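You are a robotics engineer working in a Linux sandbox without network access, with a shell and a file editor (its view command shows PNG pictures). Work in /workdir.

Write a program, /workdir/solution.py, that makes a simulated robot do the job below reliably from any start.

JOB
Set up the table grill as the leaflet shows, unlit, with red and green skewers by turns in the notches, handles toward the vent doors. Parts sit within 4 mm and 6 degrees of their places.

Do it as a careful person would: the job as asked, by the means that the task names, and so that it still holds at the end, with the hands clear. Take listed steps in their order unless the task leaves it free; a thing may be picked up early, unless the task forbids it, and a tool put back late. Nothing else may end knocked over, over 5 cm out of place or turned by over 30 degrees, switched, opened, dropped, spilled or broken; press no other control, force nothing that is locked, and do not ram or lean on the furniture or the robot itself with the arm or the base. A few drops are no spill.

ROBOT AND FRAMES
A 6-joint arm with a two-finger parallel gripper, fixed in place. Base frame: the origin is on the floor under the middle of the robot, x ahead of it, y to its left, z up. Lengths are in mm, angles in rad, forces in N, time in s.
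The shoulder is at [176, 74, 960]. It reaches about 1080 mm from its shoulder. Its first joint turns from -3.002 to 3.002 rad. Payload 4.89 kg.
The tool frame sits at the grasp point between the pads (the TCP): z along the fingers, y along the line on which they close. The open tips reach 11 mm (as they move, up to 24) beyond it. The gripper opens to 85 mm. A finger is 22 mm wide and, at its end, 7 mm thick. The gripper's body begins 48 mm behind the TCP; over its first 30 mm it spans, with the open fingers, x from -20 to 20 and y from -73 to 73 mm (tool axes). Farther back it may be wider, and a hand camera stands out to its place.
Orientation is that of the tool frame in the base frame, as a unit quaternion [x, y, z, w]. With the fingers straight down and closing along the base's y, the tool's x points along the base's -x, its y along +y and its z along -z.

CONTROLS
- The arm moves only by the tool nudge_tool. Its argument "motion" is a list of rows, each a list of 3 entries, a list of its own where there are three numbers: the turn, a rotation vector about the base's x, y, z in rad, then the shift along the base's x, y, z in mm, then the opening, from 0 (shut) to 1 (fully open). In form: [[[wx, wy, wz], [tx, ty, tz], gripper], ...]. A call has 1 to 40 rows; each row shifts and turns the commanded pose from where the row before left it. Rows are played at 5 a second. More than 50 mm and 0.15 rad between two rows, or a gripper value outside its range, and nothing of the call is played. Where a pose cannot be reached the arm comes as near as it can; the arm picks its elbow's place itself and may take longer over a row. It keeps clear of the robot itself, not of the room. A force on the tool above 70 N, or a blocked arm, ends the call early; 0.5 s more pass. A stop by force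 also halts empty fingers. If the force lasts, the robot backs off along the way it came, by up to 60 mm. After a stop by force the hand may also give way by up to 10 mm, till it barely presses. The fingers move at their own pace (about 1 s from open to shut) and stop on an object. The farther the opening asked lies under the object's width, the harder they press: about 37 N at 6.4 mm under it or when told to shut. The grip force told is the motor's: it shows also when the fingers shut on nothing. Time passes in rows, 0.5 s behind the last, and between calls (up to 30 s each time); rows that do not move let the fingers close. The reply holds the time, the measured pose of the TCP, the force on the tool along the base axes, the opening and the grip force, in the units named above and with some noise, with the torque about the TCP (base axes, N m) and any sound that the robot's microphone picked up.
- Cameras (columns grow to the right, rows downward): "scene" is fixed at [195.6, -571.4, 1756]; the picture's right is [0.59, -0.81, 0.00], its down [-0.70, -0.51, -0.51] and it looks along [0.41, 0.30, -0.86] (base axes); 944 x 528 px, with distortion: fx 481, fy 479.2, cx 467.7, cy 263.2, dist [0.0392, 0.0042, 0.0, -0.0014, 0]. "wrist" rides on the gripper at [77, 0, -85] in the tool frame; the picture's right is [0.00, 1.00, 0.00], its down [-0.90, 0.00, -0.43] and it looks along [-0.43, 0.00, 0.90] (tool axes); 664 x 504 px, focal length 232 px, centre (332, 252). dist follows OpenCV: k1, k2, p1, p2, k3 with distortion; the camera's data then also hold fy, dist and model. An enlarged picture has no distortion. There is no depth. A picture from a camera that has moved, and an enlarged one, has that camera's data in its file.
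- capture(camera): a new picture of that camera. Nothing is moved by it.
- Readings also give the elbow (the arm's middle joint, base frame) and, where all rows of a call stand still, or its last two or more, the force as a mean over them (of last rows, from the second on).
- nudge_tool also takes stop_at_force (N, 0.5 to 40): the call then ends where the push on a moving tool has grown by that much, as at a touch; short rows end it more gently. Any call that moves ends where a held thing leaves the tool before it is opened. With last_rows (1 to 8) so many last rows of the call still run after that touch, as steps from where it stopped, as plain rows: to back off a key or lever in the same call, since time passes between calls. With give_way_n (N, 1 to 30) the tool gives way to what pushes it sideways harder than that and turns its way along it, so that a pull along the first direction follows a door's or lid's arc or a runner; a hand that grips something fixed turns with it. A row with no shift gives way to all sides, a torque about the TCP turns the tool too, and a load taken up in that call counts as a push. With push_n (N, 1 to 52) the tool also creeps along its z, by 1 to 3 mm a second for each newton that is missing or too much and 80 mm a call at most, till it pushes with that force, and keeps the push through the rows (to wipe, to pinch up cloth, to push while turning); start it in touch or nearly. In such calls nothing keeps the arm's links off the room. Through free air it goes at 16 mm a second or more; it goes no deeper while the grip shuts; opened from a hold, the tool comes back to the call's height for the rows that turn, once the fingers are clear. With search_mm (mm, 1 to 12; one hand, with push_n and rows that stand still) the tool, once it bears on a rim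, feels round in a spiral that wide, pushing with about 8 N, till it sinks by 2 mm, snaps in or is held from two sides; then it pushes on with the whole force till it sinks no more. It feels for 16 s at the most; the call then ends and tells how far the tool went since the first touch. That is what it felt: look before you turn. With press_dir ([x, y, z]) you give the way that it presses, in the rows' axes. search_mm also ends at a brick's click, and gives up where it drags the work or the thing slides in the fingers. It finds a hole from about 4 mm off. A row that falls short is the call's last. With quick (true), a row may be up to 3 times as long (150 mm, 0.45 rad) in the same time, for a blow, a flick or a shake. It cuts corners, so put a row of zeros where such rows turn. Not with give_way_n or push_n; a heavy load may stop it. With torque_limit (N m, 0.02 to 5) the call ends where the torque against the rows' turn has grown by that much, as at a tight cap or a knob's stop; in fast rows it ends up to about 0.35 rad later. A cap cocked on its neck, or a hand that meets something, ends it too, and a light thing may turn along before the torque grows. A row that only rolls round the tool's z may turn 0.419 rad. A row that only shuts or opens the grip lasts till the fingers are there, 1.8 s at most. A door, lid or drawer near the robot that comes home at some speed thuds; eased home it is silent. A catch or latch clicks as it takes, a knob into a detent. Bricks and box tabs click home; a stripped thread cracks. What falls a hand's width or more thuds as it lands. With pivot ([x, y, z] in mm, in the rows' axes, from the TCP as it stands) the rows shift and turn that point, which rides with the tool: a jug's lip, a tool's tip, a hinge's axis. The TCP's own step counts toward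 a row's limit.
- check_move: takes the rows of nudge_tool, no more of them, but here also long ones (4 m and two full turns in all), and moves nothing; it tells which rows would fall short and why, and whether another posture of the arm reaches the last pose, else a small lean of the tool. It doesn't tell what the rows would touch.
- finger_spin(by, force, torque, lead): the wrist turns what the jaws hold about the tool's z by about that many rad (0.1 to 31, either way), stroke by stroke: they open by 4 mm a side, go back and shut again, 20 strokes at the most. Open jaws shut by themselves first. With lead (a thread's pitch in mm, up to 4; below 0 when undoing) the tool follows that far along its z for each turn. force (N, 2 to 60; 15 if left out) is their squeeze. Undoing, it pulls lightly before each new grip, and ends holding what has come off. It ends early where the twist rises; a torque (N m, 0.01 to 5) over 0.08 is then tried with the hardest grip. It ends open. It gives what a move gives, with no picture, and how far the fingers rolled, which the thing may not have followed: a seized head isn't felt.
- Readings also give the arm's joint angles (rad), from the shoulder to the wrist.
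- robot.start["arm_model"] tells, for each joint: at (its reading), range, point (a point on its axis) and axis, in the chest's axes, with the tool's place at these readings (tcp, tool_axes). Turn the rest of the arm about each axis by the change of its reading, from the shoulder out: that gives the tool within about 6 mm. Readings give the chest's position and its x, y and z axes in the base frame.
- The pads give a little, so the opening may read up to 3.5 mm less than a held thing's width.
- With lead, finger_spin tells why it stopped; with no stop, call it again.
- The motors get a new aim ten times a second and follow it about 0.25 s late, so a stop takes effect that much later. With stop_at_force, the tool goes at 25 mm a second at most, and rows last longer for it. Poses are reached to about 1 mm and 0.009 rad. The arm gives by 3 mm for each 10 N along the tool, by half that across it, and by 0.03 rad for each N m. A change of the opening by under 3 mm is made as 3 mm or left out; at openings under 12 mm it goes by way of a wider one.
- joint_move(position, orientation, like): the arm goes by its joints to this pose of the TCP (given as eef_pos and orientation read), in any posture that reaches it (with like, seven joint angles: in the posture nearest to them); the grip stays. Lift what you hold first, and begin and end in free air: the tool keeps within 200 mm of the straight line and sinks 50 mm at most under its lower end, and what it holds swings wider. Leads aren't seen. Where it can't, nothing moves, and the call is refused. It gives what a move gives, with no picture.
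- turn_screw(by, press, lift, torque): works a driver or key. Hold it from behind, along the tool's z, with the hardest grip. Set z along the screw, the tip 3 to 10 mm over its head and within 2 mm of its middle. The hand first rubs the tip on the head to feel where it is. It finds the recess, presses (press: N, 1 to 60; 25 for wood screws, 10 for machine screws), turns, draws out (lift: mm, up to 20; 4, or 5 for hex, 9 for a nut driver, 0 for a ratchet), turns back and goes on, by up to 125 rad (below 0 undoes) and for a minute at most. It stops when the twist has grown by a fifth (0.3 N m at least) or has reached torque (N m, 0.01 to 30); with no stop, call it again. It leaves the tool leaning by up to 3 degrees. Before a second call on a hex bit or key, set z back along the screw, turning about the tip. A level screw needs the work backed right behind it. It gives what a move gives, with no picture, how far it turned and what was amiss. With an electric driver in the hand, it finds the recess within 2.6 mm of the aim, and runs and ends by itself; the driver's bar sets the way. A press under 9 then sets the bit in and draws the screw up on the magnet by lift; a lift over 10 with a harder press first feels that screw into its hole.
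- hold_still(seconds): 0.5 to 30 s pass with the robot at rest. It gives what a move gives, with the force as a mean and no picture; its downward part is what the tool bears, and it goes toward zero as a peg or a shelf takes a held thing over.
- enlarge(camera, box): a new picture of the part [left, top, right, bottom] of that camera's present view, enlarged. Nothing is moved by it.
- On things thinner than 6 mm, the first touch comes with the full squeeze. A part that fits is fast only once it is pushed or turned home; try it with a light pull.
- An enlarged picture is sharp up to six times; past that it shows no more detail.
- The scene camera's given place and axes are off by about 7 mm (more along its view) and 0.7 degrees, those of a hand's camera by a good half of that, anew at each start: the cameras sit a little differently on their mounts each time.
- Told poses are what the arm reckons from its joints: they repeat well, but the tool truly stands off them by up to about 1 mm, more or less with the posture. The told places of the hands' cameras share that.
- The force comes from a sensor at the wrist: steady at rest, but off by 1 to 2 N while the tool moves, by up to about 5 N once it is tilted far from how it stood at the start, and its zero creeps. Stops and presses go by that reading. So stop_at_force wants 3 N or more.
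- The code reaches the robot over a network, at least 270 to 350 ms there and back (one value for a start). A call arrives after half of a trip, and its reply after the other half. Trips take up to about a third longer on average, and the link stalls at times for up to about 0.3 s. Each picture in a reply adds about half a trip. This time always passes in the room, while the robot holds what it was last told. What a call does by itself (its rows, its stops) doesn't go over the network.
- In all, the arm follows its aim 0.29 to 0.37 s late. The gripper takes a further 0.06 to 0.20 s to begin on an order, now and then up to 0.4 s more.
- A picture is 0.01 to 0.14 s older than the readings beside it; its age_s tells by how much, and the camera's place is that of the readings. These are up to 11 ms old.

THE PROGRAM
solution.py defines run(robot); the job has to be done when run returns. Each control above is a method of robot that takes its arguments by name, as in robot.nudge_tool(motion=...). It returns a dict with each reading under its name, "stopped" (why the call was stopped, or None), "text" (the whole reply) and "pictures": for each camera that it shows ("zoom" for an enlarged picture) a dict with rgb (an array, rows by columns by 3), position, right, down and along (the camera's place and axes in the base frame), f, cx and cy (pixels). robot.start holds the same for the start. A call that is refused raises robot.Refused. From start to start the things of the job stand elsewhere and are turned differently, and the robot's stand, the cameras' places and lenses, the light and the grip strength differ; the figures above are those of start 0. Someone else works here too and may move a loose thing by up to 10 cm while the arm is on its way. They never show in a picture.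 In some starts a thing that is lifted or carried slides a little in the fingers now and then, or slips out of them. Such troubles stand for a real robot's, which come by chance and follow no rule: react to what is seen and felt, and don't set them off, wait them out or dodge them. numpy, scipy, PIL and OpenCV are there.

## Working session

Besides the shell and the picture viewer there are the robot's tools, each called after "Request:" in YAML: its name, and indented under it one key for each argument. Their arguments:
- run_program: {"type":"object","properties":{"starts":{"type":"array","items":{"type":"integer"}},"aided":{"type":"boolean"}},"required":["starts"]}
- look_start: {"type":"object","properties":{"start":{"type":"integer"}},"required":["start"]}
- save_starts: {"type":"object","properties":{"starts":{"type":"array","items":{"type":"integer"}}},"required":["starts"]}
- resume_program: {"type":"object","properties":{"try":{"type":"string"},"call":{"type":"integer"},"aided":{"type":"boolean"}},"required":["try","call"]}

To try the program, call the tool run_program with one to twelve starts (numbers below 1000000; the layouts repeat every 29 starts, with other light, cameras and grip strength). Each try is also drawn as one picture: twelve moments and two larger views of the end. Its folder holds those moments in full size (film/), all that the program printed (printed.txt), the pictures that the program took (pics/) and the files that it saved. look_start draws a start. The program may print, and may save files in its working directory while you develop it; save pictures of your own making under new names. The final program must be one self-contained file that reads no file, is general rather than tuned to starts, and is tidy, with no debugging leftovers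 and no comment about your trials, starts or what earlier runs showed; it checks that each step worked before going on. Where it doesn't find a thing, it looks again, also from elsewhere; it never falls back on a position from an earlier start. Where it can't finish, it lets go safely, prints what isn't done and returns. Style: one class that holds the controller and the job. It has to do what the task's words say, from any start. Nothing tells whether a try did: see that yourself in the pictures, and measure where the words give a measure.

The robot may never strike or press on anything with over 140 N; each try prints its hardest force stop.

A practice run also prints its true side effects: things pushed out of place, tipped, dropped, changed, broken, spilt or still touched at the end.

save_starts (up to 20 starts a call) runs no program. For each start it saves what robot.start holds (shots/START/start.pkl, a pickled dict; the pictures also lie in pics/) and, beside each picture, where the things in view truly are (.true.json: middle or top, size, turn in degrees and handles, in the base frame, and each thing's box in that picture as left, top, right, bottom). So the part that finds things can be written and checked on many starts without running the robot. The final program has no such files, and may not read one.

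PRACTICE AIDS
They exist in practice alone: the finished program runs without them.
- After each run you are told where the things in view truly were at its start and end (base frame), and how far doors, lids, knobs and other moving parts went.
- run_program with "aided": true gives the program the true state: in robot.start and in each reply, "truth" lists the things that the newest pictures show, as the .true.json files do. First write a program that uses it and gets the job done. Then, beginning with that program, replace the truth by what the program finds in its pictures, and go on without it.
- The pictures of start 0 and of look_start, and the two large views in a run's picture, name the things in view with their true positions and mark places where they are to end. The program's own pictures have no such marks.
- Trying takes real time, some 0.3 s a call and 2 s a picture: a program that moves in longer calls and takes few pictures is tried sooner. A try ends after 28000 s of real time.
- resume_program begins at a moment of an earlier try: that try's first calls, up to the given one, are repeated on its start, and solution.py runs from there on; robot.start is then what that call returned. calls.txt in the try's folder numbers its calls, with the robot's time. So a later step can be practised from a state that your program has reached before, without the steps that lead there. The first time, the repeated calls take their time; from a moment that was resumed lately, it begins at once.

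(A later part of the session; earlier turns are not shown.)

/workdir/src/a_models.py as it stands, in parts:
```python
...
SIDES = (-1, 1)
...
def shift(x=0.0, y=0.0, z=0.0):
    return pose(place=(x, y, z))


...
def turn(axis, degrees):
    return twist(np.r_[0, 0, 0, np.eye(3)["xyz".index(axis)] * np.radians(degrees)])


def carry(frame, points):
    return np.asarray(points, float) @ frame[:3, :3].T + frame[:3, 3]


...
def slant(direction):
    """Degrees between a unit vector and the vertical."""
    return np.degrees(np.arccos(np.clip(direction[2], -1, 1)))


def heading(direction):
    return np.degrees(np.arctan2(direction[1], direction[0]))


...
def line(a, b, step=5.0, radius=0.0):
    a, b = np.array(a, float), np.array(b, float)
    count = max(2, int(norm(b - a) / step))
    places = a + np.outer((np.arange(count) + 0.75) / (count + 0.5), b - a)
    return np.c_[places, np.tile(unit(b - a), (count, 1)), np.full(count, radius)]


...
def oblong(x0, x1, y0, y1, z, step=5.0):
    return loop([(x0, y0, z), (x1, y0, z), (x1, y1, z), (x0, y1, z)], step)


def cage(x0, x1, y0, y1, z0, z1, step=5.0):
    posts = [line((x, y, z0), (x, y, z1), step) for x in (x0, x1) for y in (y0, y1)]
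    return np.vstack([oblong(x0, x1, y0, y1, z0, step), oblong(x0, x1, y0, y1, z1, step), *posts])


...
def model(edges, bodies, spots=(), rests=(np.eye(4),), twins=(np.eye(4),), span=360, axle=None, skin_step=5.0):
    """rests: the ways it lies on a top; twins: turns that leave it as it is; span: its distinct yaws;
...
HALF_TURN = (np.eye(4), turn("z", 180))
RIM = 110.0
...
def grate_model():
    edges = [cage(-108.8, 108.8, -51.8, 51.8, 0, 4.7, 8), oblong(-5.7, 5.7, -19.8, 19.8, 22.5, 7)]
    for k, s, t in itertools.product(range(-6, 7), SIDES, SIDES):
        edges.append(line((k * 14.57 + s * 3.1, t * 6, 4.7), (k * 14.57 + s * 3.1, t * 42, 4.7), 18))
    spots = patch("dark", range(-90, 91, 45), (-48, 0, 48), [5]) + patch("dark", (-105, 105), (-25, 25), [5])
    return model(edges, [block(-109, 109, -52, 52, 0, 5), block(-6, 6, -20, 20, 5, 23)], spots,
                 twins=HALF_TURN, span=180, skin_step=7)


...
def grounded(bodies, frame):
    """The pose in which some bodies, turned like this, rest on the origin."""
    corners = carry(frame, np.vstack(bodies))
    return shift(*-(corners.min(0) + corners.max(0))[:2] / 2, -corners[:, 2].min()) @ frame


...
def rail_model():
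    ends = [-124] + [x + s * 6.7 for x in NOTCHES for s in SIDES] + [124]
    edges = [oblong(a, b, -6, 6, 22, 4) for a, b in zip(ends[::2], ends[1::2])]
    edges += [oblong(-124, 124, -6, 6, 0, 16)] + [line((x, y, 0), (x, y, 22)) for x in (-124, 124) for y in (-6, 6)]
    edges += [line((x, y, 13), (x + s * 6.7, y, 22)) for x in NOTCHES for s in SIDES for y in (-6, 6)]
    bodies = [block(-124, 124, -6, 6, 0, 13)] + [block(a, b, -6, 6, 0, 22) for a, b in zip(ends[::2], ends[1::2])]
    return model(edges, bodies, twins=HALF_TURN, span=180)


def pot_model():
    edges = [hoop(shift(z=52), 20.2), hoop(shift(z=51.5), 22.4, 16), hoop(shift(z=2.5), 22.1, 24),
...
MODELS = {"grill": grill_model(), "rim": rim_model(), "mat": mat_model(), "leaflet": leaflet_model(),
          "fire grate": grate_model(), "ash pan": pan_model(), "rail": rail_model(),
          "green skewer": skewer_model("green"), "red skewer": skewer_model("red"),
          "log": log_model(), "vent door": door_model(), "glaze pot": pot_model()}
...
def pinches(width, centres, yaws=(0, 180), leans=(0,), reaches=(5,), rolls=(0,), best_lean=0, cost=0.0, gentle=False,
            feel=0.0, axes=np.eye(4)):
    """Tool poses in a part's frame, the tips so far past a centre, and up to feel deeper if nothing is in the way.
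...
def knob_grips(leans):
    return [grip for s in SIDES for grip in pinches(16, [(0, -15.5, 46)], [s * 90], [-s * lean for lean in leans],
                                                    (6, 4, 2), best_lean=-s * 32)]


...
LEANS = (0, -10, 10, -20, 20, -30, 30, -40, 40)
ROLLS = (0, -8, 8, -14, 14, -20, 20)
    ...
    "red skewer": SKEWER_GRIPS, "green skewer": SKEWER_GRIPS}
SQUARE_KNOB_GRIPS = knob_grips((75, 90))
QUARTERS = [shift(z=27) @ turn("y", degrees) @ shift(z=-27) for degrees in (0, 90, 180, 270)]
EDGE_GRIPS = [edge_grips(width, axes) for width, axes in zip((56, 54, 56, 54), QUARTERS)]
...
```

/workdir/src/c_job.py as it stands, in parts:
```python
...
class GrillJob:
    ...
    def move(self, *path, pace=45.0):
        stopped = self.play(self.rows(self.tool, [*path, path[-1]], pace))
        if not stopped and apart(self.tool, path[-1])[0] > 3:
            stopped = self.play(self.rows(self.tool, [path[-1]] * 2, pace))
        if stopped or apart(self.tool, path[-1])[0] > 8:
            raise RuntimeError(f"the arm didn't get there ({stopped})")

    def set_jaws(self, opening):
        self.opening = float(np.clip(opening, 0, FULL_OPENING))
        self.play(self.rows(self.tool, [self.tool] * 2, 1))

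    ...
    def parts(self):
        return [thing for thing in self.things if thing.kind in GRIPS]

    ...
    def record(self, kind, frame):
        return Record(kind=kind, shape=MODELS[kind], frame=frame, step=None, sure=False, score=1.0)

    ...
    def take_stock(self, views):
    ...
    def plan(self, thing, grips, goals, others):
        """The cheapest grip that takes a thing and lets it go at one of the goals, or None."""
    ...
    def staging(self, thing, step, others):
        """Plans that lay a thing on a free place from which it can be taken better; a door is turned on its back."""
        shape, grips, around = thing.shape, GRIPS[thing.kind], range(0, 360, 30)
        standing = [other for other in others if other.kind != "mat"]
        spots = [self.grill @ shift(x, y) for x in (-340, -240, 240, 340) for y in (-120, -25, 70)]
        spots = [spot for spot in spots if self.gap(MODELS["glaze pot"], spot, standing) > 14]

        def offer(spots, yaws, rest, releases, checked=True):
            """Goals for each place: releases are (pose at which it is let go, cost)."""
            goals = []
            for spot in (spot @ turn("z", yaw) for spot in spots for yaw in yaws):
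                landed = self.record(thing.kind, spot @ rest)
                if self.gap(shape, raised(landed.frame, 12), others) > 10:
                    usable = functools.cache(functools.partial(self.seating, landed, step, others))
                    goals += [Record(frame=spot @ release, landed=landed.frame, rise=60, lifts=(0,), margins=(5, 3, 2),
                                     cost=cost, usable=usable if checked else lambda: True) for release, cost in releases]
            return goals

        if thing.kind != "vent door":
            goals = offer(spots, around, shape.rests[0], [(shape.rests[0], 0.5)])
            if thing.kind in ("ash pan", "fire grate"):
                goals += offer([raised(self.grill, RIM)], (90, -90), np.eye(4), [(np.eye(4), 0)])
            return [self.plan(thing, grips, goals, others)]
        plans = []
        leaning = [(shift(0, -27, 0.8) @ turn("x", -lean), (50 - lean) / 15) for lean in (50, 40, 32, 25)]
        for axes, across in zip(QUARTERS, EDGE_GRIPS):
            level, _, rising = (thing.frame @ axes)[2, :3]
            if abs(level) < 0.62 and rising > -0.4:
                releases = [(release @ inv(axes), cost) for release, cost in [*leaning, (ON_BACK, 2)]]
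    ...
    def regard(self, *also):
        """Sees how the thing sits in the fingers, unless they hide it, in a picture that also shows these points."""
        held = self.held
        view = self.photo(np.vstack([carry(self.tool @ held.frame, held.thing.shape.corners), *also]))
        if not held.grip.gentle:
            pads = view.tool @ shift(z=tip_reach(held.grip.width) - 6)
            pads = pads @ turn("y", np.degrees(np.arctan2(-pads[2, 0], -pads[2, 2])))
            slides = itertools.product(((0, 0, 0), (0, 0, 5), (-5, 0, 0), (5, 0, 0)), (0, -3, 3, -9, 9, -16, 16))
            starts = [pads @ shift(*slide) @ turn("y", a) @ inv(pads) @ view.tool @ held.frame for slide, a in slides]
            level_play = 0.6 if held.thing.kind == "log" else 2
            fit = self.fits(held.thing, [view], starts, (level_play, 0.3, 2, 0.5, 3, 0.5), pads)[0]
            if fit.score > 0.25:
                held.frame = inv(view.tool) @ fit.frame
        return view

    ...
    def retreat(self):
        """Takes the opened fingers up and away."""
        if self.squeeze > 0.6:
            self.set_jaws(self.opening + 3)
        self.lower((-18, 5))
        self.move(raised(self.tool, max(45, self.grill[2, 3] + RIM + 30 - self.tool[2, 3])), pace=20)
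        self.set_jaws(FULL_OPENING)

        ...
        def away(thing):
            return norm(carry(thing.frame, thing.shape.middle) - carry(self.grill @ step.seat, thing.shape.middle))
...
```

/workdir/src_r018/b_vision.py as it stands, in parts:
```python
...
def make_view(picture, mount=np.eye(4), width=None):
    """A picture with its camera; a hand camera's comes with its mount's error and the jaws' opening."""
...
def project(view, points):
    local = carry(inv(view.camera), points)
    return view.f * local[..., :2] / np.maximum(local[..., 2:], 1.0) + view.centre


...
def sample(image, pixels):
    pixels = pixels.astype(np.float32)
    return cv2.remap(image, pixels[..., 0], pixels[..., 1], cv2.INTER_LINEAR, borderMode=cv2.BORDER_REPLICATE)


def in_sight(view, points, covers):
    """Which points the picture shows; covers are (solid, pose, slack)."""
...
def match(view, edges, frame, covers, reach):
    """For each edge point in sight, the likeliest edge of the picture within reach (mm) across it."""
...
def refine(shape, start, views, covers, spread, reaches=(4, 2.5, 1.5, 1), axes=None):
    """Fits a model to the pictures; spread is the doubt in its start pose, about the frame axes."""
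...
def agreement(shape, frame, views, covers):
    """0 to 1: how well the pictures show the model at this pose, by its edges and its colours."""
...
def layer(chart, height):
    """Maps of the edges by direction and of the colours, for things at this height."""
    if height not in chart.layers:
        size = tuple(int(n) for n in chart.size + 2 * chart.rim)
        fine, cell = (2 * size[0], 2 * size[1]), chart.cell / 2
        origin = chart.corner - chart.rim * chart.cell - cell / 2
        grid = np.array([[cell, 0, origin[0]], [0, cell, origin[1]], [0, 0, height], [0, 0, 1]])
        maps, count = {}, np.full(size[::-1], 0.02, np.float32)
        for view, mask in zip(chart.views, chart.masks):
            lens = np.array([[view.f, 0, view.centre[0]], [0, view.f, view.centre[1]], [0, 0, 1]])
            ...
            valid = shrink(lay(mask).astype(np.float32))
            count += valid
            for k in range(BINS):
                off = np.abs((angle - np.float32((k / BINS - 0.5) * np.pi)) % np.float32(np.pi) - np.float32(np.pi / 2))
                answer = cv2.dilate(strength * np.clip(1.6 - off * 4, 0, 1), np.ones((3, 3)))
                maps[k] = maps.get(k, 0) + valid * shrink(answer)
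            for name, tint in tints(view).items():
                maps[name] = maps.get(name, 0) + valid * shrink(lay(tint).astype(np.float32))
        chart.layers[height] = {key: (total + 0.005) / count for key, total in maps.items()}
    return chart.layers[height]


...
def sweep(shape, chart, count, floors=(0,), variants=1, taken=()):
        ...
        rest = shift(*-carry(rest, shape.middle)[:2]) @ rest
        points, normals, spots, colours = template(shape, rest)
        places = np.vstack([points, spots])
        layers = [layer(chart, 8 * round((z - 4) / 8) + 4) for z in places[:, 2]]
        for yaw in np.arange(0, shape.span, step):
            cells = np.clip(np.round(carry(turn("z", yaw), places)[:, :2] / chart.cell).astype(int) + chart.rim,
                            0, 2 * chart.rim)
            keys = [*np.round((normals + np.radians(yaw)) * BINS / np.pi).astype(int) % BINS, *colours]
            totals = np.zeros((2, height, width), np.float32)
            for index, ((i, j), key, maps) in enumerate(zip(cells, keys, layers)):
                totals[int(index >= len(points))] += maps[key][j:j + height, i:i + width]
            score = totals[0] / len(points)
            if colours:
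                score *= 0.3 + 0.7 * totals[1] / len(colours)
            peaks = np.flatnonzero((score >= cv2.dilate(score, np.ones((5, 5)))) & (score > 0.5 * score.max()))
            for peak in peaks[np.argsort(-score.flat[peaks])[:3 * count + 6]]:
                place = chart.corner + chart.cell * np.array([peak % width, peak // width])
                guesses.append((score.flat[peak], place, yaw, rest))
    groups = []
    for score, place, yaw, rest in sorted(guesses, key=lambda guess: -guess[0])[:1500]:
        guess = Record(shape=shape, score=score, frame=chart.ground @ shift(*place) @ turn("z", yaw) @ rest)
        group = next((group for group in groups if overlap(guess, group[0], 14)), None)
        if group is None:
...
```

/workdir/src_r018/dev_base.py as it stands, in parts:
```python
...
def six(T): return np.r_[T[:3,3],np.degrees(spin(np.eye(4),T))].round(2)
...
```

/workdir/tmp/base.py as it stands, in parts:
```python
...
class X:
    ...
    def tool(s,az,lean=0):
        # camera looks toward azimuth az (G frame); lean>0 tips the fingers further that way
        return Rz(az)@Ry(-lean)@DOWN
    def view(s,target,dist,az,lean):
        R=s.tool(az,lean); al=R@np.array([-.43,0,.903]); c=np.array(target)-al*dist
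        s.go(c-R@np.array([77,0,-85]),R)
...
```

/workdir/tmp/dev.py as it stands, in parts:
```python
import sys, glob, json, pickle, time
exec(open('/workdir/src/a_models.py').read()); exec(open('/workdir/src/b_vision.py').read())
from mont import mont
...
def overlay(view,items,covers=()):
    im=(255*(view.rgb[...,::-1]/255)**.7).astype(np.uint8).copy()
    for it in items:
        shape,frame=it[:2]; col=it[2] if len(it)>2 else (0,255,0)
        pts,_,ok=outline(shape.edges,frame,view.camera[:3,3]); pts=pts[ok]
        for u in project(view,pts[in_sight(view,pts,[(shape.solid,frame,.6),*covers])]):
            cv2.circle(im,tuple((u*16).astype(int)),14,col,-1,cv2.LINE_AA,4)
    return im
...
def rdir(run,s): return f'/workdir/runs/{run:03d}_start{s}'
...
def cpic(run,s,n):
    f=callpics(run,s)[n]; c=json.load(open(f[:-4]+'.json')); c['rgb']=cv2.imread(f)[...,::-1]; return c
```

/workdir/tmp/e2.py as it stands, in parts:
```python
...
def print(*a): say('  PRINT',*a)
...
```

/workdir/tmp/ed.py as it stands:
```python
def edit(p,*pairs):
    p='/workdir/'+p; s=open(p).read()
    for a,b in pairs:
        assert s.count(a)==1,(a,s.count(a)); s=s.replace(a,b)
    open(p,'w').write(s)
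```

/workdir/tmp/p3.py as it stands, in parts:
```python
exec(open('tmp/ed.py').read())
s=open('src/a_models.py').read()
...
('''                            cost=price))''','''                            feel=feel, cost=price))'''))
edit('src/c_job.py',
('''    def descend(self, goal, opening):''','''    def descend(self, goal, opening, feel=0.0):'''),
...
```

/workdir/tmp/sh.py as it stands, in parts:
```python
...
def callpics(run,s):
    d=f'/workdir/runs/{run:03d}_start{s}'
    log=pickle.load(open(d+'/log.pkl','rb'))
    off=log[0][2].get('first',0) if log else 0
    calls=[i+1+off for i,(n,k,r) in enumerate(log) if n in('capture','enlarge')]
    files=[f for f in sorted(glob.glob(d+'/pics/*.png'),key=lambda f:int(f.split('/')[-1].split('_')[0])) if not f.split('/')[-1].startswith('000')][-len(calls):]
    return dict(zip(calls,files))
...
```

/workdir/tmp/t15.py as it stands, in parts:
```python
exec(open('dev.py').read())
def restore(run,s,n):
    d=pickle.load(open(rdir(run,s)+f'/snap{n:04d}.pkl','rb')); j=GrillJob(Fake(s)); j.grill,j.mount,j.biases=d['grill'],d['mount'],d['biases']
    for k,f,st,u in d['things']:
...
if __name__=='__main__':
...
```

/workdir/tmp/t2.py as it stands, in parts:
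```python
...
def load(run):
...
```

```bash
cd /workdir/tmp && cat > t30.py <<'E'
exec(open('t15.py').read().split("if __name__")[0])
import re,os
def cases(runs):
    out=[]
    for d in sorted(glob.glob('/workdir/runs/0*')):
        run,s=int(d.split('/')[-1][:3]),int(d.split('start')[-1])
        if run not in runs or not os.path.exists(d+'/log.pkl'): continue
        L=pickle.load(open(d+'/log.pkl','rb')); G,mount=pickle.load(open(d+'/cal.pkl','rb')); cur=None
        for l in open(d+'/dev.txt'):
            m=re.match(r'\[(\d+) t\d+\]\s+(\w+) (.*)',l)
            if not m: continue
            if m[2]=='INSTALL': cur=m[3]
            if cur and cur.startswith('fire grate') and m[2] in('regard','seated','approach'):
                n=int(m[1]); t=[t for t in L[n-1][2].get('truth') or [] if t['name']=='fire grate']
                if t and t[0]['tilt']<=1 and L[n-1][0] in('enlarge','capture'):
                    w=[r['gripper_width'] for a,b,r in L[:n] if 'gripper_width' in r][-1]
                    out.append((run,s,n,m[2],G,mount,w,shift(*t[0]['centre'])@turn('z',t[0]['yaw'])@shift(z=-11.5)))
    return out
if __name__=='__main__':
    C=cases((19,20,21,22)); pickle.dump(C,open('gc.pkl','wb')); print(len(C))
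    prof=[]
    for run,s,n,what,G,mount,w,T in C:
        if what!='approach': continue
        v=make_view(cpic(run,s,n),mount,w); sh=MODELS['fire grate']
        F=refine(sh,T,[v],[],(2,2,1,.3,.3,2)); ys=np.arange(-56,56.1,.25)
        for k in (-4.5,-3.5,3.5,4.5):
            P=carry(F,np.c_[0*ys+k*14.57,ys,0*ys+4.7]); ok=in_sight(v,P,[])
            g=sample(v.image,project(v,P)[None])[0].mean(1); g[~ok]=np.nan
            if carry(inv(F),v.camera[:3,3])[1]<0: g=g[::-1]
            prof.append(g)
    p=np.nanmedian(np.gradient(np.array(prof),axis=1),axis=0)
    print([(ys[i],round(p[i],1)) for i in range(1,len(ys)-1) if abs(p[i])>1.5 and abs(p[i])>=abs(p[i-1]) and abs(p[i])>=abs(p[i+1])])
E
OMP_NUM_THREADS=1 python3 t30.py 2>&1 | grep -v Warn | sed 's/np.float[0-9]*//g'
```

```text
136
[((-51.75), (-10.3)), ((-44.0), (-9.6)), ((-41.5), (12.6)), ((-39.25), (1.9)), ((-4.0), (-7.2)), ((3.75), (-9.3)), ((5.5), (10.3)), ((7.5), (1.6)), ((44.0), (-5.8)), ((44.75), (2.0)), ((51.25), (-4.6)), ((52.25), (8.7)), ((54.0), (2.1)), ((54.5), (2.1))]
```

```bash
cd /workdir && sed -n 1,149p src/a_models.py
```

```text
"""Sets up the table grill as its leaflet shows.

Every part has a wire model that is found in the hand camera's pictures and fitted to their edges.
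Grasps and paths are checked against the fitted models, tight fits are felt home, and each part is
looked at again once it is let go. Lengths are in mm; poses are 4x4 matrices in the base frame.
"""
import functools
import itertools
from types import SimpleNamespace as Record

import cv2
import numpy as np
from numpy.linalg import inv, norm
from scipy.spatial import ConvexHull
from scipy.spatial.transform import Rotation

UP = np.array([0.0, 0.0, 1.0])
SIDES = (-1, 1)


# ---------------------------------------------------------------- poses

def pose(axes=np.eye(3), place=(0, 0, 0)):
    result = np.eye(4)
    result[:3, :3], result[:3, 3] = axes, place
    return result


def shift(x=0.0, y=0.0, z=0.0):
    return pose(place=(x, y, z))


def twist(six):
    """The pose of a shift (mm) and a rotation vector (rad)."""
    return pose(cv2.Rodrigues(np.array(six[3:], float))[0], six[:3])


def turn(axis, degrees):
    return twist(np.r_[0, 0, 0, np.eye(3)["xyz".index(axis)] * np.radians(degrees)])


def carry(frame, points):
    return np.asarray(points, float) @ frame[:3, :3].T + frame[:3, 3]


def spin(a, b):
    """The rotation vector that turns pose a into pose b."""
    return Rotation.from_matrix(b[:3, :3] @ a[:3, :3].T).as_rotvec()


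def apart(a, b):
    """Millimetres and degrees between two poses."""
    cosine = ((a[:3, :3] * b[:3, :3]).sum() - 1) / 2
    return norm(a[:3, 3] - b[:3, 3]), np.degrees(np.arccos(np.clip(cosine, -1, 1)))


def slant(direction):
    """Degrees between a unit vector and the vertical."""
    return np.degrees(np.arccos(np.clip(direction[2], -1, 1)))


def heading(direction):
    return np.degrees(np.arctan2(direction[1], direction[0]))


def unit(vectors):
    return vectors / np.maximum(norm(vectors, axis=-1, keepdims=True), 1e-9)


DOWN = turn("y", 180)


# ---------------------------------------------------------------- convex bodies

def block(x0, x1, y0, y1, z0, z1):
    return np.array(list(itertools.product((x0, x1), (y0, y1), (z0, z1))), float)


def drum(radius, z0, z1, sides=16):
    angles = np.arange(sides) * 2 * np.pi / sides
    return np.array([(radius * np.cos(a), radius * np.sin(a), z) for z in (z0, z1) for a in angles])


def solid(bodies):
    """The faces of some convex bodies, each given by its corners."""
    faces = [np.unique(ConvexHull(body).equations.round(5) + 0.0, axis=0) for body in bodies]
    return Record(planes=np.vstack(faces), first=np.cumsum([0] + [len(f) for f in faces[:-1]]))


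def skin(bodies, step):
    """Points on the surface of some convex bodies."""
    points = []
    for body in bodies:
        for a, b, c in body[ConvexHull(body).simplices]:
            count = int(max(norm(a - b), norm(b - c), norm(c - a)) / step) + 1
            i, j = np.triu_indices(count + 1)
            points.append(a + np.outer(i, b - a) / count + np.outer(count - j, c - a) / count)
    points = np.vstack(points)
    keep = np.unique(np.round(points / (0.6 * step)), axis=0, return_index=True)[1]
    return np.vstack([points[keep], *bodies])


def depths(body, points):
    """How far each point is outside a solid (below 0: inside)."""
    heights = body.planes @ np.vstack([points.T, np.ones(len(points))])
    return np.min([rows.max(0) for rows in np.split(heights, body.first[1:])], axis=0)


def distance(a, b, into, most):
    """The least distance of model a, which stands at into in b's frame, from b, if it is under most."""
    reach = np.abs(into[:3, :3]) @ a.half + b.half + most
    if (np.abs(carry(into, a.middle) - b.middle) > reach).any():
        return most
    for one, other, frame in ((a, b, into), (b, a, inv(into))):
        points = carry(frame, one.skin)
        near = points[(np.abs(points - other.middle) < other.half + most).all(1)]
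        if not len(near):
            break
        most = min(most, depths(other.solid, near).min())
    return most


def hides(body, points, eye, slack):
    """Which of the points a solid, shrunk by slack, hides from the eye."""
    heights = points @ body.planes[:, :3].T + body.planes[:, 3] + slack
    rates = body.planes[:, :3] @ eye + body.planes[:, 3] + slack - heights
    times = -heights / np.where(np.abs(rates) < 1e-9, 1e-9, rates)
    enter = np.maximum.reduceat(np.where(rates <= -1e-9, times, 0), body.first, axis=1)
    leave = np.minimum.reduceat(np.where(rates > -1e-9, times, 1), body.first, axis=1)
    return (np.maximum(enter, 0) < np.minimum(leave, 1)).any(1)


# ---------------------------------------------------------------- wire models
# An edge point is a row: place, direction, and the radius of the rod whose outline it marks.

def line(a, b, step=5.0, radius=0.0):
    a, b = np.array(a, float), np.array(b, float)
    count = max(2, int(norm(b - a) / step))
    places = a + np.outer((np.arange(count) + 0.75) / (count + 0.5), b - a)
    return np.c_[places, np.tile(unit(b - a), (count, 1)), np.full(count, radius)]


def rod(a, b, radius, step=5.0):
    return np.vstack([line(a, b, step, side * radius) for side in SIDES])


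def loop(corners, step=5.0):
    return np.vstack([line(a, b, step) for a, b in zip(corners, np.roll(corners, 1, axis=0))])
```

```bash
cd /workdir && rm -rf src_r022 && cp -r src src_r022 && cat > tmp/t31.py <<'E'
exec(open('t15.py').read().split("if __name__")[0])
C=pickle.load(open('gc.pkl','rb')); sh=MODELS['fire grate']; R={}
for run,s,n,what,G,mount,w,T in C:
    v=make_view(cpic(run,s,n),mount,w); cov=[(MODELS['grill'].solid,G,.3)]
    fits=[]
    for dy,dx in ((0,0),(-5,0),(5,0),(-8,0),(8,0),(0,5),(0,-5)):
        F=refine(sh,T@shift(dx,dy,0),[v],cov,(2,2,.5,.5,.5,1)); e=carry(inv(T),F[:3,3])
        fits.append((agreement(sh,F,[v],cov),e))
    good=max([f[0] for f in fits if abs(f[1][1])<3 and abs(f[1][0])<3] or [0]); bad=max([f[0] for f in fits if abs(f[1][1])>=3 or abs(f[1][0])>=3] or [0])
    R.setdefault(what,[]).append((good,good-bad,*fits[0][1]))
for k,r in R.items():
    r=np.array(r); print(k,len(r),'score',np.percentile(r[:,0],(0,10,50)),'margin',np.percentile(r[:,1],(0,5,10,50)),'err sd',r[:,2:].std(0))
E
cd tmp; OMP_NUM_THREADS=1 python3 t31.py; cd ..; python3 - <<'E'
exec(open('tmp/ed.py').read())
edit('src/a_models.py',('''        edges.append(line((k * 14.57 + s * 3.1, t * 6, 4.7), (k * 14.57 + s * 3.1, t * 42, 4.7), 18))
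''','''        edges.append(line((k * 14.57 + s * 3.1, t * 6, 4.7), (k * 14.57 + s * 3.1, t * 42, 4.7), 18))
    edges.append([(14.57 * (k + 0.5), y, 4.7, 1, 0, 0, 0) for y in (-44, -4, 4, 44) for k in range(-7, 7)])
'''))
E
cd tmp; OMP_NUM_THREADS=1 python3 t31.py
```

```text
approach 37 score [0.63 0.66 0.7 ] margin [0.12 0.13 0.16 0.19] err sd [0.94 0.59 0.39]
regard 66 score [0.62 0.69 0.74] margin [-0.04  0.06  0.07  0.11] err sd [0.75 0.86 0.55]
seated 33 score [0.51 0.59 0.71] margin [-0.11 -0.04 -0.03  0.01] err sd [0.74 1.08 0.26]
approach 37 score [0.65 0.67 0.71] margin [0.16 0.2  0.21 0.24] err sd [0.94 0.59 0.39]
regard 66 score [0.58 0.72 0.76] margin [-0.04  0.16  0.17  0.19] err sd [0.75 0.87 0.55]
seated 33 score [0.57 0.6  0.72] margin [0.01 0.01 0.03 0.09] err sd [0.73 1.08 0.24]
```

```bash
cd /workdir/tmp && sed -i 's/^    R.setdefault/    if good-bad<.1 and what=="regard": print(run,s,n,[(round(float(a),2),e.round(1).tolist()) for a,e in fits[:5]])\n    R.setdefault/' t31.py && OMP_NUM_THREADS=1 python3 t31.py | head -4; grep -h "regard" ../runs/02[0-2]_*/dev.txt | awk '{print $4}' | sort -n | awk '{a[NR]=$1} END{print NR,a[int(NR*.01)],a[int(NR*.03)],a[int(NR*.1)],a[int(NR*.5)]}'; cd ..; python3 - <<'E'
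import re,glob,numpy as np
R={}
for f in sorted(glob.glob('runs/02[0-2]_*/dev.txt')):
    cur=None
    for l in open(f):
        m=re.match(r'\[(\d+) t\d+\]\s+(\w+) (.*)',l)
        if not m: continue
        if m[2]=='INSTALL': cur=m[3].split(' [')[0]
        if m[2]=='regard':
            v=[float(x) for x in re.findall(r'-?\d+\.?\d*',m[3])]
            R.setdefault(cur,[]).append(v)
            if (abs(v[1])>3 or abs(v[3])>3 or abs(v[5])>6) and '76/' not in f: print(f[5:-8],m[1],cur,v)
for k,r in R.items(): print(k,len(r),np.percentile(np.array(r)[:,0],(0,5,20,50)).round(2))
E
```

```text
22 76 92 [(0.58, [-0.9, 0.8, 0.8]), (0.61, [-0.9, -8.2, 0.4]), (0.38, [-1.1, 6.0, 0.3]), (0.63, [-0.8, -8.3, 0.4]), (0.4, [-0.9, 8.5, 0.5])]
22 76 95 [(0.64, [-0.4, -1.0, 0.9]), (0.37, [-1.2, -4.5, 0.3]), (0.37, [-0.5, 6.8, 1.0]), (0.57, [-0.4, -8.6, 0.9]), (0.38, [-0.5, 6.8, 1.0])]
approach 37 score [0.65 0.67 0.71] margin [0.16 0.2  0.21 0.24] err sd [0.94 0.59 0.39]
regard 66 score [0.58 0.72 0.76] margin [-0.04  0.16  0.17  0.19] err sd [0.75 0.87 0.55]
531 0.34 0.4 0.58 0.73
020_start34 180 log [0.29, 6.58, -2.26, -2.45, -1.14, 8.25, 0.54]
020_start34 186 log [0.39, 3.14, -1.19, 1.15, -0.95, -20.06, -0.49]
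020_start34 208 log [0.47, -5.6, -0.38, 2.92, -1.08, -2.96, 0.13]
020_start35 270 vent door [0.65, 2.03, -0.1, -2.23, 0.04, -14.04, 0.15]
020_start40 82 log [0.43, -5.15, 0.03, -3.52, 0.19, 9.06, 0.33]
020_start40 88 log [0.49, -6.32, -0.04, -0.66, 0.11, -2.11, 0.09]
020_start40 94 log [0.49, -6.31, 0.08, 0.76, -0.01, -4.45, -0.05]
020_start40 100 log [0.6, -7.59, -0.07, -0.73, 0.27, -3.47, -0.04]
020_start40 106 log [0.62, -6.11, 0.03, 4.45, -0.28, -4.48, -0.09]
020_start40 265 vent door [0.73, -1.85, -0.08, -1.46, -0.18, -16.29, 0.2]
021_start63 162 log [0.71, -0.57, -0.11, 4.84, 0.02, 1.62, 0.12]
021_start63 199 vent door [0.7, 1.72, 0.0, -5.43, 0.06, -11.85, -0.08]
021_start67 218 vent door [0.71, -0.69, -0.14, -4.88, -0.46, -23.63, 0.7]
021_start67 463 glaze pot [0.54, 4.21, -0.21, -1.69, 0.09, -8.56, -0.02]
021_start67 479 glaze pot [0.65, -3.98, 0.52, 4.97, -0.04, 11.14, 0.13]
021_start71 234 vent door [0.67, -0.53, -0.07, -3.17, -0.3, -15.19, 0.39]
021_start73 244 vent door [0.69, -1.02, -0.19, -1.94, -0.82, -12.62, 1.15]
022_start58 32 ash pan [0.79, 3.99, 0.08, 1.06, 0.12, 0.55, -0.04]
022_start58 208 vent door [0.57, -1.71, 0.11, -2.26, 0.06, -14.77, 0.07]
022_start62 199 vent door [0.66, -1.67, -0.03, -3.99, -0.42, -13.49, 0.65]
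022_start62 246 vent door [0.67, -1.21, -0.06, -3.09, -0.57, -12.43, 0.91]
022_start64 231 vent door [0.67, -1.86, 0.06, -2.58, 0.12, -16.22, -0.22]
022_start65 200 vent door [0.74, -1.16, 0.2, -3.39, -0.14, -14.04, 0.48]
022_start65 247 vent door [0.67, -0.55, -0.37, 7.13, 0.19, 7.99, -0.03]
022_start66 201 vent door [0.71, -2.06, 0.07, -1.22, 0.01, -13.97, -0.01]
022_start66 244 vent door [0.61, -0.76, -0.04, -2.68, 0.09, -13.48, -0.18]
022_start70 238 vent door [0.66, -4.43, -0.16, 3.79, 0.15, -4.32, -0.27]
022_start75 77 fire grate [0.75, -0.05, -0.06, 4.92, 0.03, 0.41, 0.04]
022_start75 392 rail [0.64, -11.75, 0.02, 0.02, -0.25, 0.31, 0.01]
022_start75 429 rail [0.66, -4.0, -0.01, 0.64, -0.06, 0.04, -0.01]
022_start75 443 rail [0.68, 6.13, 0.03, 2.48, -0.01, 4.06, -0.06]
022_start75 486 rail [0.63, 8.86, 0.16, 0.85, -0.47, -1.42, -0.01]
022_start75 537 rail [0.58, 3.37, 0.03, 1.06, -0.14, 0.17, 0.1]
ash pan 57 [0.78 0.8  0.81 0.83]
fire grate 65 [0.32 0.36 0.59 0.74]
log 109 [0.29 0.46 0.57 0.64]
vent door 137 [0.17 0.63 0.7  0.77]
rail 119 [0.54 0.57 0.63 0.77]
glaze pot 44 [0.44 0.55 0.65 0.67]
```

```bash
cd /workdir/tmp && cat > t32.py <<'E'
exec(open('t15.py').read().split("if __name__")[0])
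C=pickle.load(open('gc.pkl','rb')); sh=MODELS['fire grate']
run,s,n,what,G,mount,w,T=[c for c in C if c[:3]==(22,76,92)][0]
v=make_view(cpic(run,s,n),mount,w); cov=[(MODELS['grill'].solid,G,.3)]; ims=[]
for dy in (0,-8):
    F=refine(sh,T@shift(0,dy,0),[v],cov,(2,2,.5,3,.5,1)); print(six(inv(T)@F),agreement(sh,F,[v],cov)); ims.append(cv2.resize(overlay(v,[(sh,F)],cov)[80:420],None,fx=1.6,fy=1.6))
cv2.imwrite('m.png',np.vstack(ims))
E
OMP_NUM_THREADS=1 python3 t32.py
```

```text
[-0.87  0.81  0.76 -0.1  -0.26  0.45] 0.5841471086001458
[-0.84 -8.34  0.33  0.21 -0.34  0.34] 0.6250885735236649
```

View /workdir/tmp/m.png

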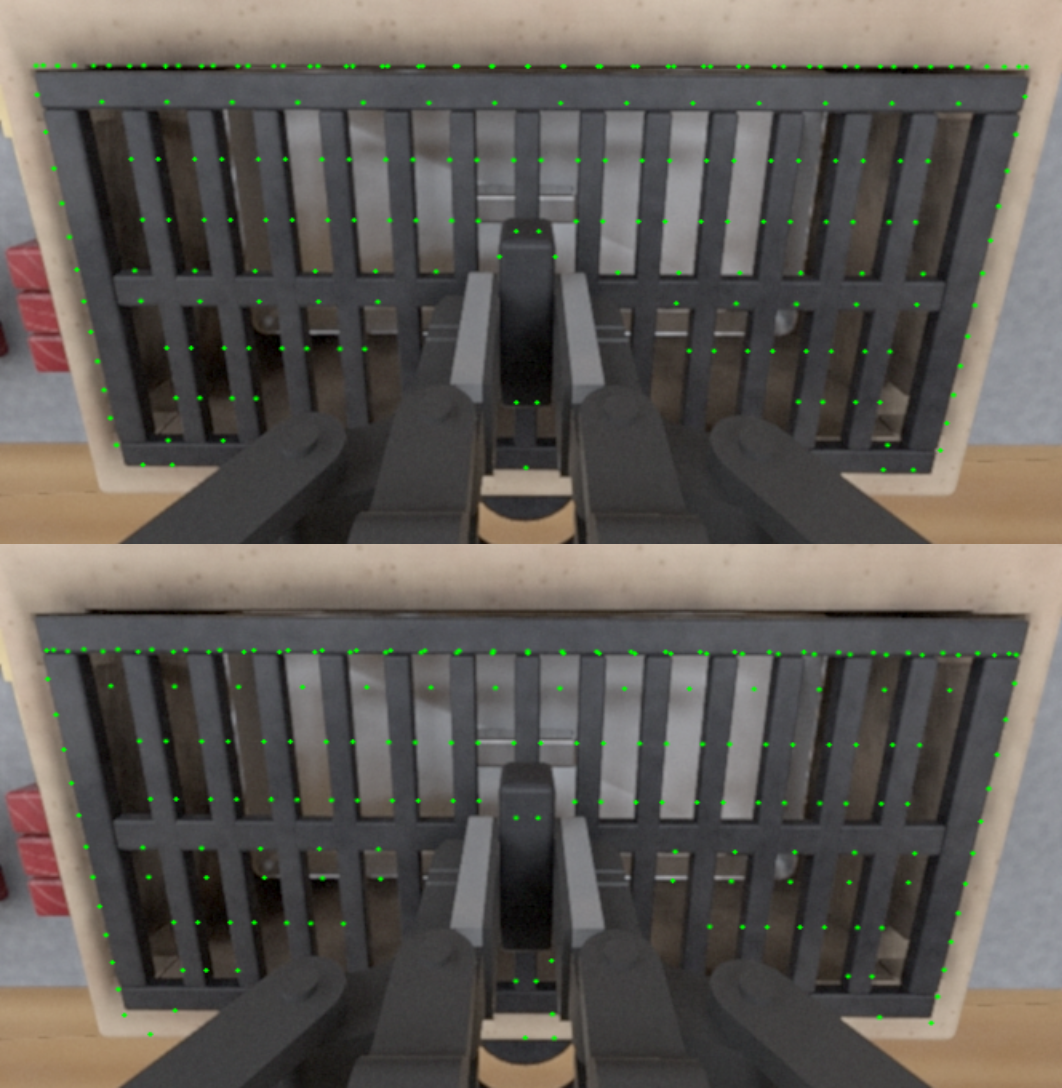

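```bash
cd /workdir && python3 - <<'E'
exec(open('tmp/ed.py').read())
edit('src/a_models.py',('''    edges = [cage(-108.8, 108.8, -51.8, 51.8, 0, 4.7, 8), oblong(-5.7, 5.7, -19.8, 19.8, 22.5, 7)]
''','''    edges = [oblong(-5.7, 5.7, -19.8, 19.8, 22.5, 7)]
    for s, (z, step) in itertools.product(SIDES, ((4.7, 9), (0, 14))):
        edges += [line((s * 108.8, -51, z), (s * 108.8, 51, z), step),
                  line((-108, s * 51.8, z), (108, s * 51.8, z), 2 * step)]
'''))
E
cd tmp; OMP_NUM_THREADS=1 python3 t31.py; ls *.py | tr '\n' ' '
```

```text
20 31 56 [(0.68, [0.4, 2.5, 1.2]), (0.6, [0.4, -5.1, 1.2]), (0.68, [0.4, 2.6, 1.2]), (0.58, [0.4, -6.2, 1.3]), (0.45, [0.4, 10.4, 1.3])]
20 40 56 [(0.71, [-0.2, -1.0, 0.8]), (0.58, [-0.4, -8.0, 0.8]), (0.46, [-0.2, 6.4, 0.9]), (0.61, [-0.3, -8.6, 0.8]), (0.45, [-0.2, 7.1, 0.9])]
22 76 92 [(0.61, [-0.9, -0.1, 0.5]), (0.57, [-1.1, -1.6, 0.5]), (0.44, [-1.0, 6.8, 0.4]), (0.58, [-0.9, -8.4, 0.3]), (0.45, [-0.9, 8.7, 0.5])]
22 76 95 [(0.61, [-0.4, -1.0, 0.9]), (0.5, [-0.5, -1.7, 0.9]), (0.43, [-0.5, 6.8, 1.0]), (0.51, [-0.4, -8.7, 0.9]), (0.43, [-0.5, 6.9, 1.0])]
approach 37 score [0.63 0.66 0.71] margin [0.12 0.17 0.18 0.22] err sd [0.94 0.58 0.39]
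regard 66 score [0.61 0.7  0.73] margin [0.03 0.1  0.11 0.16] err sd [0.75 0.89 0.54]
seated 33 score [0.55 0.61 0.71] margin [-0.02  0.03  0.07  0.1 ] err sd [0.73 1.08 0.25]
base.py c1.py c2.py c3.py c4.py c5.py c6.py c7.py dev.py e1.py e2.py e3.py ed.py lg.py meas.py mock.py mont.py p1.py p2.py p3.py rect.py sh.py slips.py t1.py t10.py t11.py t12.py t13.py t14.py t15.py t16.py t17.py t18.py t19.py t2.py t20.py t21.py t22.py t23.py t24.py t25.py t26.py t27.py t28.py t3.py t30.py t31.py t32.py t4.py t5.py t6.py t7.py t8.py t9.py tab.py 
```

```bash
cd /workdir && python3 - <<'E'
exec(open('tmp/ed.py').read())
edit('src/a_models.py',
('''    return model(edges, bodies, twins=HALF_TURN, span=180)


def pot_model''','''    rests = [grounded(bodies, turn("x", degrees)) for degrees in (0, 90, 180, -90)]
    return model(edges, bodies, rests=rests, twins=HALF_TURN, span=180)


def pot_model'''),
('''SQUARE_KNOB_GRIPS = knob_grips((75, 90))
''','''UPTURNED_RAIL_GRIPS = pinches(12, [(x, 0, -6) for x in (0, -38, 38)], (0, 180), LEANS[:5], (4.5, 2.5), ROLLS[:3],
                              axes=turn("x", 180))
TOPPLED_RAIL_GRIPS = [grip for s in SIDES for grip in pinches(
    22, [(x, -11 * s, 0) for x in (-38, 38)], (0, 180), LEANS[:7], (3, 1.5, 0), axes=turn("x", -90 * s))]
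SQUARE_KNOB_GRIPS = knob_grips((75, 90))
'''))
edit('src/b_vision.py',
('''        chart.layers[height] = {key: (total + 0.005) / count for key, total in maps.items()}
''','''        chart.layers[height] = {key: cv2.convertScaleAbs((total + 0.005) / count, alpha=255)
                                for key, total in maps.items()}
'''),
('''    """Maps of the edges by direction and of the colours, for things at this height."""''','''    """Maps (0 to 255) of the edges by direction and of the colours, for things at this height."""'''),
('''            totals = np.zeros((2, height, width), np.float32)
''','''            totals = np.zeros((2, height, width), np.uint16)
'''),
('''            score = totals[0] / len(points)
            if colours:
                score *= 0.3 + 0.7 * totals[1] / len(colours)
''','''            score = totals[0] / np.float32(255 * len(points))
            if colours:
                score *= 0.3 + totals[1] * np.float32(0.7 / 255 / len(colours))
'''))
edit('src/c_job.py',
('''        """Plans that lay a thing on a free place from which it can be taken better; a door is turned on its back."""
''','''        """Plans that lay a thing on a free place from which it can be taken better. A door is turned on its back.
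        An upturned rail is turned on its side, and from there it is stood on the front wall, jutting out."""
'''),
('''        if thing.kind != "vent door":
            goals = offer(spots, around, shape.rests[0], [(shape.rests[0], 0.5)])
''','''        if thing.kind == "rail" and thing.frame[2, 2] < -0.7:
            goals = [goal for s in SIDES for goal in offer(
                spots, around, shape.rests[s], [(grounded(shape.bodies, turn("x", 138 * s)), 0)], checked=False)]
            return [self.plan(thing, UPTURNED_RAIL_GRIPS, goals, others)]
        if thing.kind == "rail" and thing.frame[2, 2] < 0.7:
            ledges = [self.grill @ shift(112 * s, -65.5, RIM) for s in SIDES]
            releases = [(shift(y=6 * s) @ turn("x", -21 * s) @ shift(y=-6 * s), 0) for s in SIDES]
            return [self.plan(thing, TOPPLED_RAIL_GRIPS, offer(ledges, (0, 180), np.eye(4), releases), others)]
        if thing.kind != "vent door":
            goals = offer(spots, around, shape.rests[0], [(shape.rests[0], 0.5)])
'''),
('''        """Takes the opened fingers up and away."""
        if self.squeeze > 0.6:
            self.set_jaws(self.opening + 3)
''','''        """Takes the opened fingers up and away; one that lies under the thing is first drawn out."""
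        if self.squeeze > 0.6:
            self.set_jaws(self.opening + 3)
        if abs(self.tool[2, 1]) > 0.55:
            self.move(self.tool @ shift(z=-28), pace=5)
'''),
('''            slides = itertools.product(((0, 0, 0), (0, 0, 5), (-5, 0, 0), (5, 0, 0)), (0, -3, 3, -9, 9, -16, 16))
            starts = [pads @ shift(*slide) @ turn("y", a) @ inv(pads) @ view.tool @ held.frame for slide, a in slides]
            level_play = 0.6 if held.thing.kind == "log" else 2
            fit = self.fits(held.thing, [view], starts, (level_play, 0.3, 2, 0.5, 3, 0.5), pads)[0]
            if fit.score > 0.25:
                held.frame = inv(view.tool) @ fit.frame
''','''            spread = (0.6 if held.thing.kind == "log" else 2, 0.3, 2, 0.5, 3, 0.5)
            for swings, least in (((0, -3, 3, -9, 9, -16, 16), 0.45), ((0, -9, 9, -23, 23, -30, 30, -37, 37), 0.25)):
                starts = [pads @ shift(*slide) @ turn("y", degrees) @ inv(pads) @ view.tool @ held.frame
                          for slide in ((0, 0, 0), (0, 0, 5), (-5, 0, 0), (5, 0, 0)) for degrees in swings]
                fit = self.fits(held.thing, [view], starts, spread, pads)[0]
                if fit.score > least:
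                    held.frame = inv(view.tool) @ fit.frame
                    break
'''))
E
cat > tmp/t33.py <<'E'
exec(open('t15.py').read().split("if __name__")[0])
import resource
def survey(run,s,snap,calls):
    j=restore(run,s,snap); V=[make_view(cpic(run,s,n),j.mount,85) for n in calls]; t=time.time(); j.take_stock(V)
    print(run,s,round(time.time()-t,1),'s',[(t.kind[:3],round(float(t.score),2),int(t.sure))+((six(inv(j.grill)@t.frame)[:3].round().tolist(),round(slant(t.frame[:3,2]))) if t.kind=='rail' else ()) for t in j.parts() if not t.step and t.kind in('rail','fire grate')],len(j.parts()))
    return j
if __name__=='__main__':
    for run,s,snap,a,b in ((22,75,353,354,364),(22,75,672,673,682),(22,62,12,13,22),(22,64,12,13,22),(22,72,12,13,22),(22,76,12,13,22),(21,71,12,13,22)):
        survey(run,s,snap,[n for n in callpics(run,s) if a<=n<=b])
    print(resource.getrusage(resource.RUSAGE_SELF).ru_maxrss/1024)
E
cd tmp; OMP_NUM_THREADS=1 python3 t33.py
```

```text
22 75 8.3 s [('rai', 0.72, 0, [0.0, -200.0, 14.0], 174)] 17
22 75 8.3 s [('rai', 0.74, 0, [-17.0, -211.0, -1.0], 95)] 17
22 62 13.1 s [('rai', 0.86, 1, [-24.0, -126.0, -0.0], 0), ('rai', 0.86, 1, [-0.0, -168.0, -0.0], 0), ('fir', 0.82, 1)] 17
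22 64 12.9 s [('fir', 0.86, 1), ('rai', 0.68, 0, [-0.0, -129.0, 35.0], 178), ('rai', 0.65, 1, [38.0, -184.0, -0.0], 0)] 17
22 72 12.9 s [('rai', 0.88, 1, [-0.0, -168.0, -0.0], 0), ('fir', 0.85, 1), ('rai', 0.84, 1, [38.0, -126.0, -0.0], 0)] 17
22 76 13.3 s [('fir', 0.88, 1), ('rai', 0.88, 1, [0.0, -169.0, -0.0], 0), ('rai', 0.87, 1, [0.0, -128.0, -0.0], 0)] 17
21 71 13.5 s [('fir', 0.87, 1), ('rai', 0.83, 1, [-0.0, -169.0, -0.0], 0), ('rai', 0.82, 1, [-0.0, -127.0, -0.0], 0)] 16
348.79296875
```

```bash
cd /workdir/tmp && grep -h "stock\|INSTALL rail" -A1 ../runs/022_start64/dev.txt | cut -c1-200 | head -12; cat > t34.py <<'E'
exec(open('t33.py').read().split("if __name__")[0])
run,s=22,64; calls=[n for n in callpics(run,s) if 13<=n<=22]
j=survey(run,s,12,calls); V=[make_view(cpic(run,s,n),j.mount,85) for n in calls]
R=[t for t in j.parts() if t.kind=='rail']
cv2.imwrite('m.png',np.hstack([overlay(v,[(t.shape,t.frame) for t in R]) for v in V[1:3]]))
for t in R:
    for rest in t.shape.rests:
        x,y,_=carry(inv(j.grill)@t.frame,t.shape.middle); print([round(float(f.score),2) for f in j.fits(t,V,[j.grill@shift(x,y)@turn('z',heading((inv(j.grill)@t.frame)[:3,0]))@rest],(4,4,5,8,8,6))],end=' ')
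    print()
E
OMP_NUM_THREADS=1 python3 t34.py
```

```text
[22 t50]  stock fire :0.89 vent :0.79 ash p:0.76 log:0.74 log:0.73 rail:0.67 red s:0.67 vent :0.65 rail:0.65 green:0.64 green:0.64 log:0.64 log:0.63 green:0.62 red s:0.60 red s:0.57 glaze:0.50
[22 t50]  plan c6.4 w12 lean 10/10 roll 0.4/-1.6 in 9.4 out 1.7@22 lift 5 at [-421.02   74.4     0.  ]
--
[266 t669] INSTALL rail [ 0.  46.5]
[266 t669]  plan c4.3 w12 lean 14/0 roll -1.5/-1.6 in 9.4 out 3.8@22 lift 0 at [  -0.08 -127.82   -0.  ]
--
[290 t722] INSTALL rail [  0.  -46.5]
[290 t722]  plan c2.9 w12 lean 0/0 roll 1.4/-1.6 in 10.0 out 3.8@22 lift 0 at [  38.08 -183.7    -0.  ]Traceback (most recent call last):
  File "/workdir/tmp/t34.py", line 1, in <module>
    exec(open('t33.py').read().split("if __name__")[0])
    ~~~~^^^^^^^^^^^^^^^^^^^^^^^^^^^^^^^^^^^^^^^^^^^^^^^
  File "<string>", line 1
    exec(open('t15.py').read().split("
                                     ^
SyntaxError: unterminated string literal (detected at line 1)
```

View /workdir/tmp/m.png

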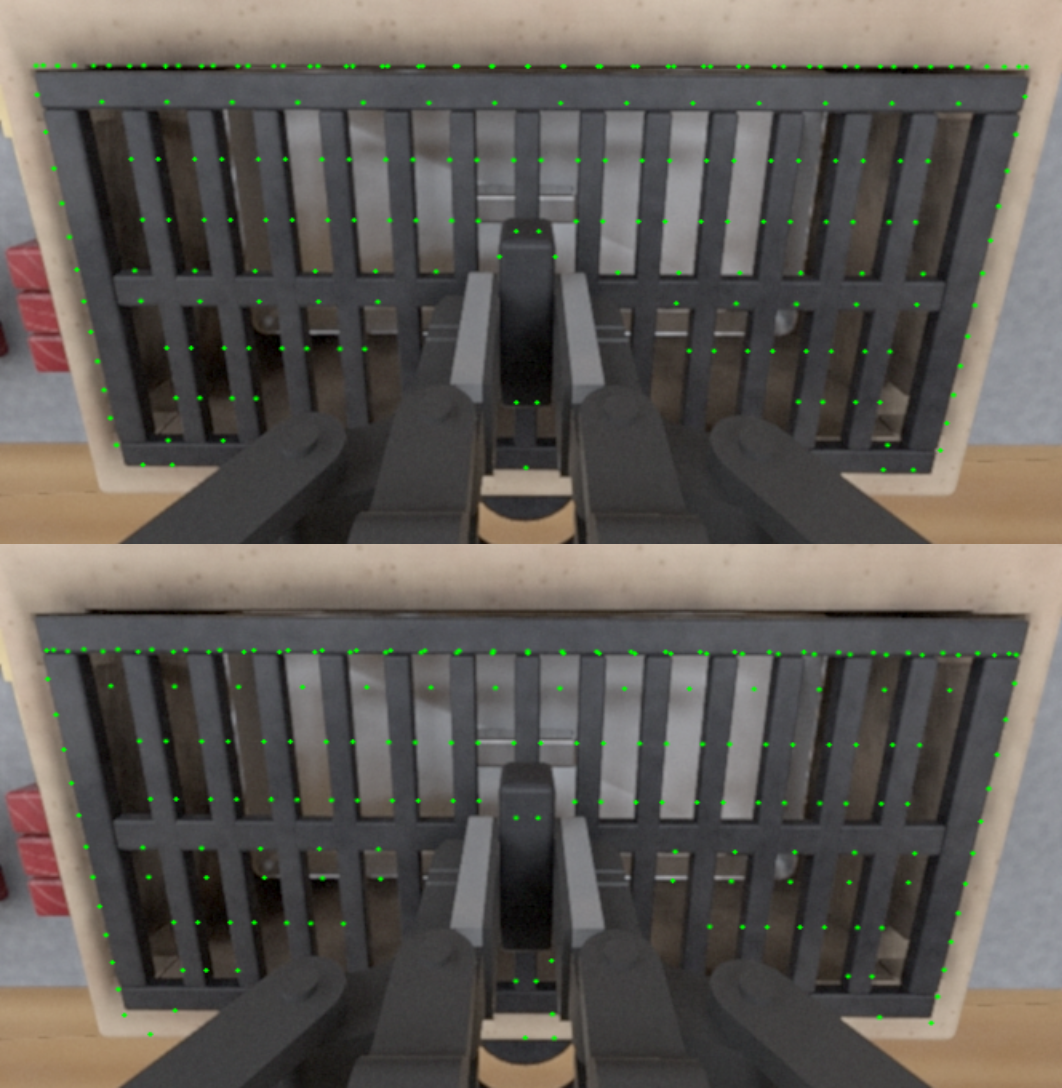

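```bash
cd /workdir/tmp && sed -i '1s/.*/exec(open("t33.py").read().rsplit("if __name__",1)[0])/' t34.py && OMP_NUM_THREADS=1 python3 t34.py
```

```text
22 64 13.0 s [('fir', 0.86, 1), ('rai', 0.68, 0, [-0.0, -129.0, 35.0], 178), ('rai', 0.65, 1, [38.0, -184.0, -0.0], 0)] 17
[0.61] [0.11] [0.59] [0.08] 
[0.6] [0.36] [0.46] [0.34] 
```

```bash
cd /workdir && cat > tmp/t35.py <<'E'
exec(open("t33.py").read().rsplit("if __name__",1)[0])
sh=MODELS['rail']
def cmp(run,s,calls,label):
    L=pickle.load(open(rdir(run,s)+'/log.pkl','rb')); j=job(run,s); V=[make_view(cpic(run,s,n),j.mount,85) for n in calls]; out=[]
    T=[t for t in L[calls[len(calls)//2]-1][2]['truth'] if 'rail' in t['name'] and t['centre'][2]<800]
    j.things+= [j.record('rail',shift(*t['centre'])@turn('z',t['yaw'])@turn('x',t['tilt'])@shift(z=-11)) for t in T]
    for t,th in zip(T,j.things[1:]):
        base=shift(*t['centre'][:2],t['foot_top_z'][0])@turn('z',t['yaw'])
        out.append((t['tilt'],[round(float(j.fits(th,V,[base@shift(z=z)@rest for z in (0,6)],(4,4,4,8,8,6))[0].score),2) for rest in sh.rests]))
    print(label,run,s,out)
S=lambda run,s,a,b:[n for n in callpics(run,s) if a<=n<=b]
for s in (64,62,65,66,70): cmp(22,s,S(22,s,13,22),'survey')
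cmp(22,75,S(22,75,354,364),'survey'); cmp(22,75,S(22,75,673,682),'survey')
for a in (368,453,527,601): cmp(22,75,[a-2,a],'locate')
import re
for l in open(rdir(21,67)+'/dev.txt'):
    m=re.match(r'\[(\d+) t\d+\]\s+locate',l)
    if m and 376<int(m[1])<440: cmp(21,67,[int(m[1])-2,int(m[1])],'locate')
E
python3 - <<'E'
exec(open('tmp/ed.py').read())
edit('src/a_models.py',
('''    edges = [oblong(a, b, -6, 6, 22, 4) for a, b in zip(ends[::2], ends[1::2])]
''','''    edges = [line((a, y, 22), (b, y, 22), 7) for a, b in zip(ends[::2], ends[1::2]) for y in (-6, 6)]
    edges += [line((x, -5, 22), (x, 5, 22), 2) for x in ends]
'''))
E
cd tmp; OMP_NUM_THREADS=1 python3 t35.py
```

```text
survey 22 64 [(0, [0.52, 0.35, 0.46, 0.4]), (0, [0.55, 0.32, 0.48, 0.28])]
survey 22 62 [(0, [0.77, 0.2, 0.58, 0.19]), (0, [0.77, 0.39, 0.55, 0.18])]
survey 22 65 [(0, [0.82, 0.19, 0.77, 0.31]), (0, [0.84, 0.14, 0.78, 0.29])]
survey 22 66 [(0, [0.76, 0.35, 0.61, 0.33]), (0, [0.74, 0.35, 0.51, 0.29])]
survey 22 70 [(0, [0.8, 0.45, 0.68, 0.28]), (0, [0.75, 0.47, 0.58, 0.27])]
survey 22 75 [(180, [0.49, 0.41, 0.67, 0.38])]
survey 22 75 [(90, [0.2, 0.5, 0.43, 0.64])]
locate 22 75 [(180, [0.5, 0.06, 0.58, 0.13])]
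locate 22 75 [(180, [0.53, 0.06, 0.72, 0.33])]
locate 22 75 [(180, [0.46, 0.32, 0.71, 0.17])]
locate 22 75 [(180, [0.5, 0.17, 0.55, 0.17])]
```

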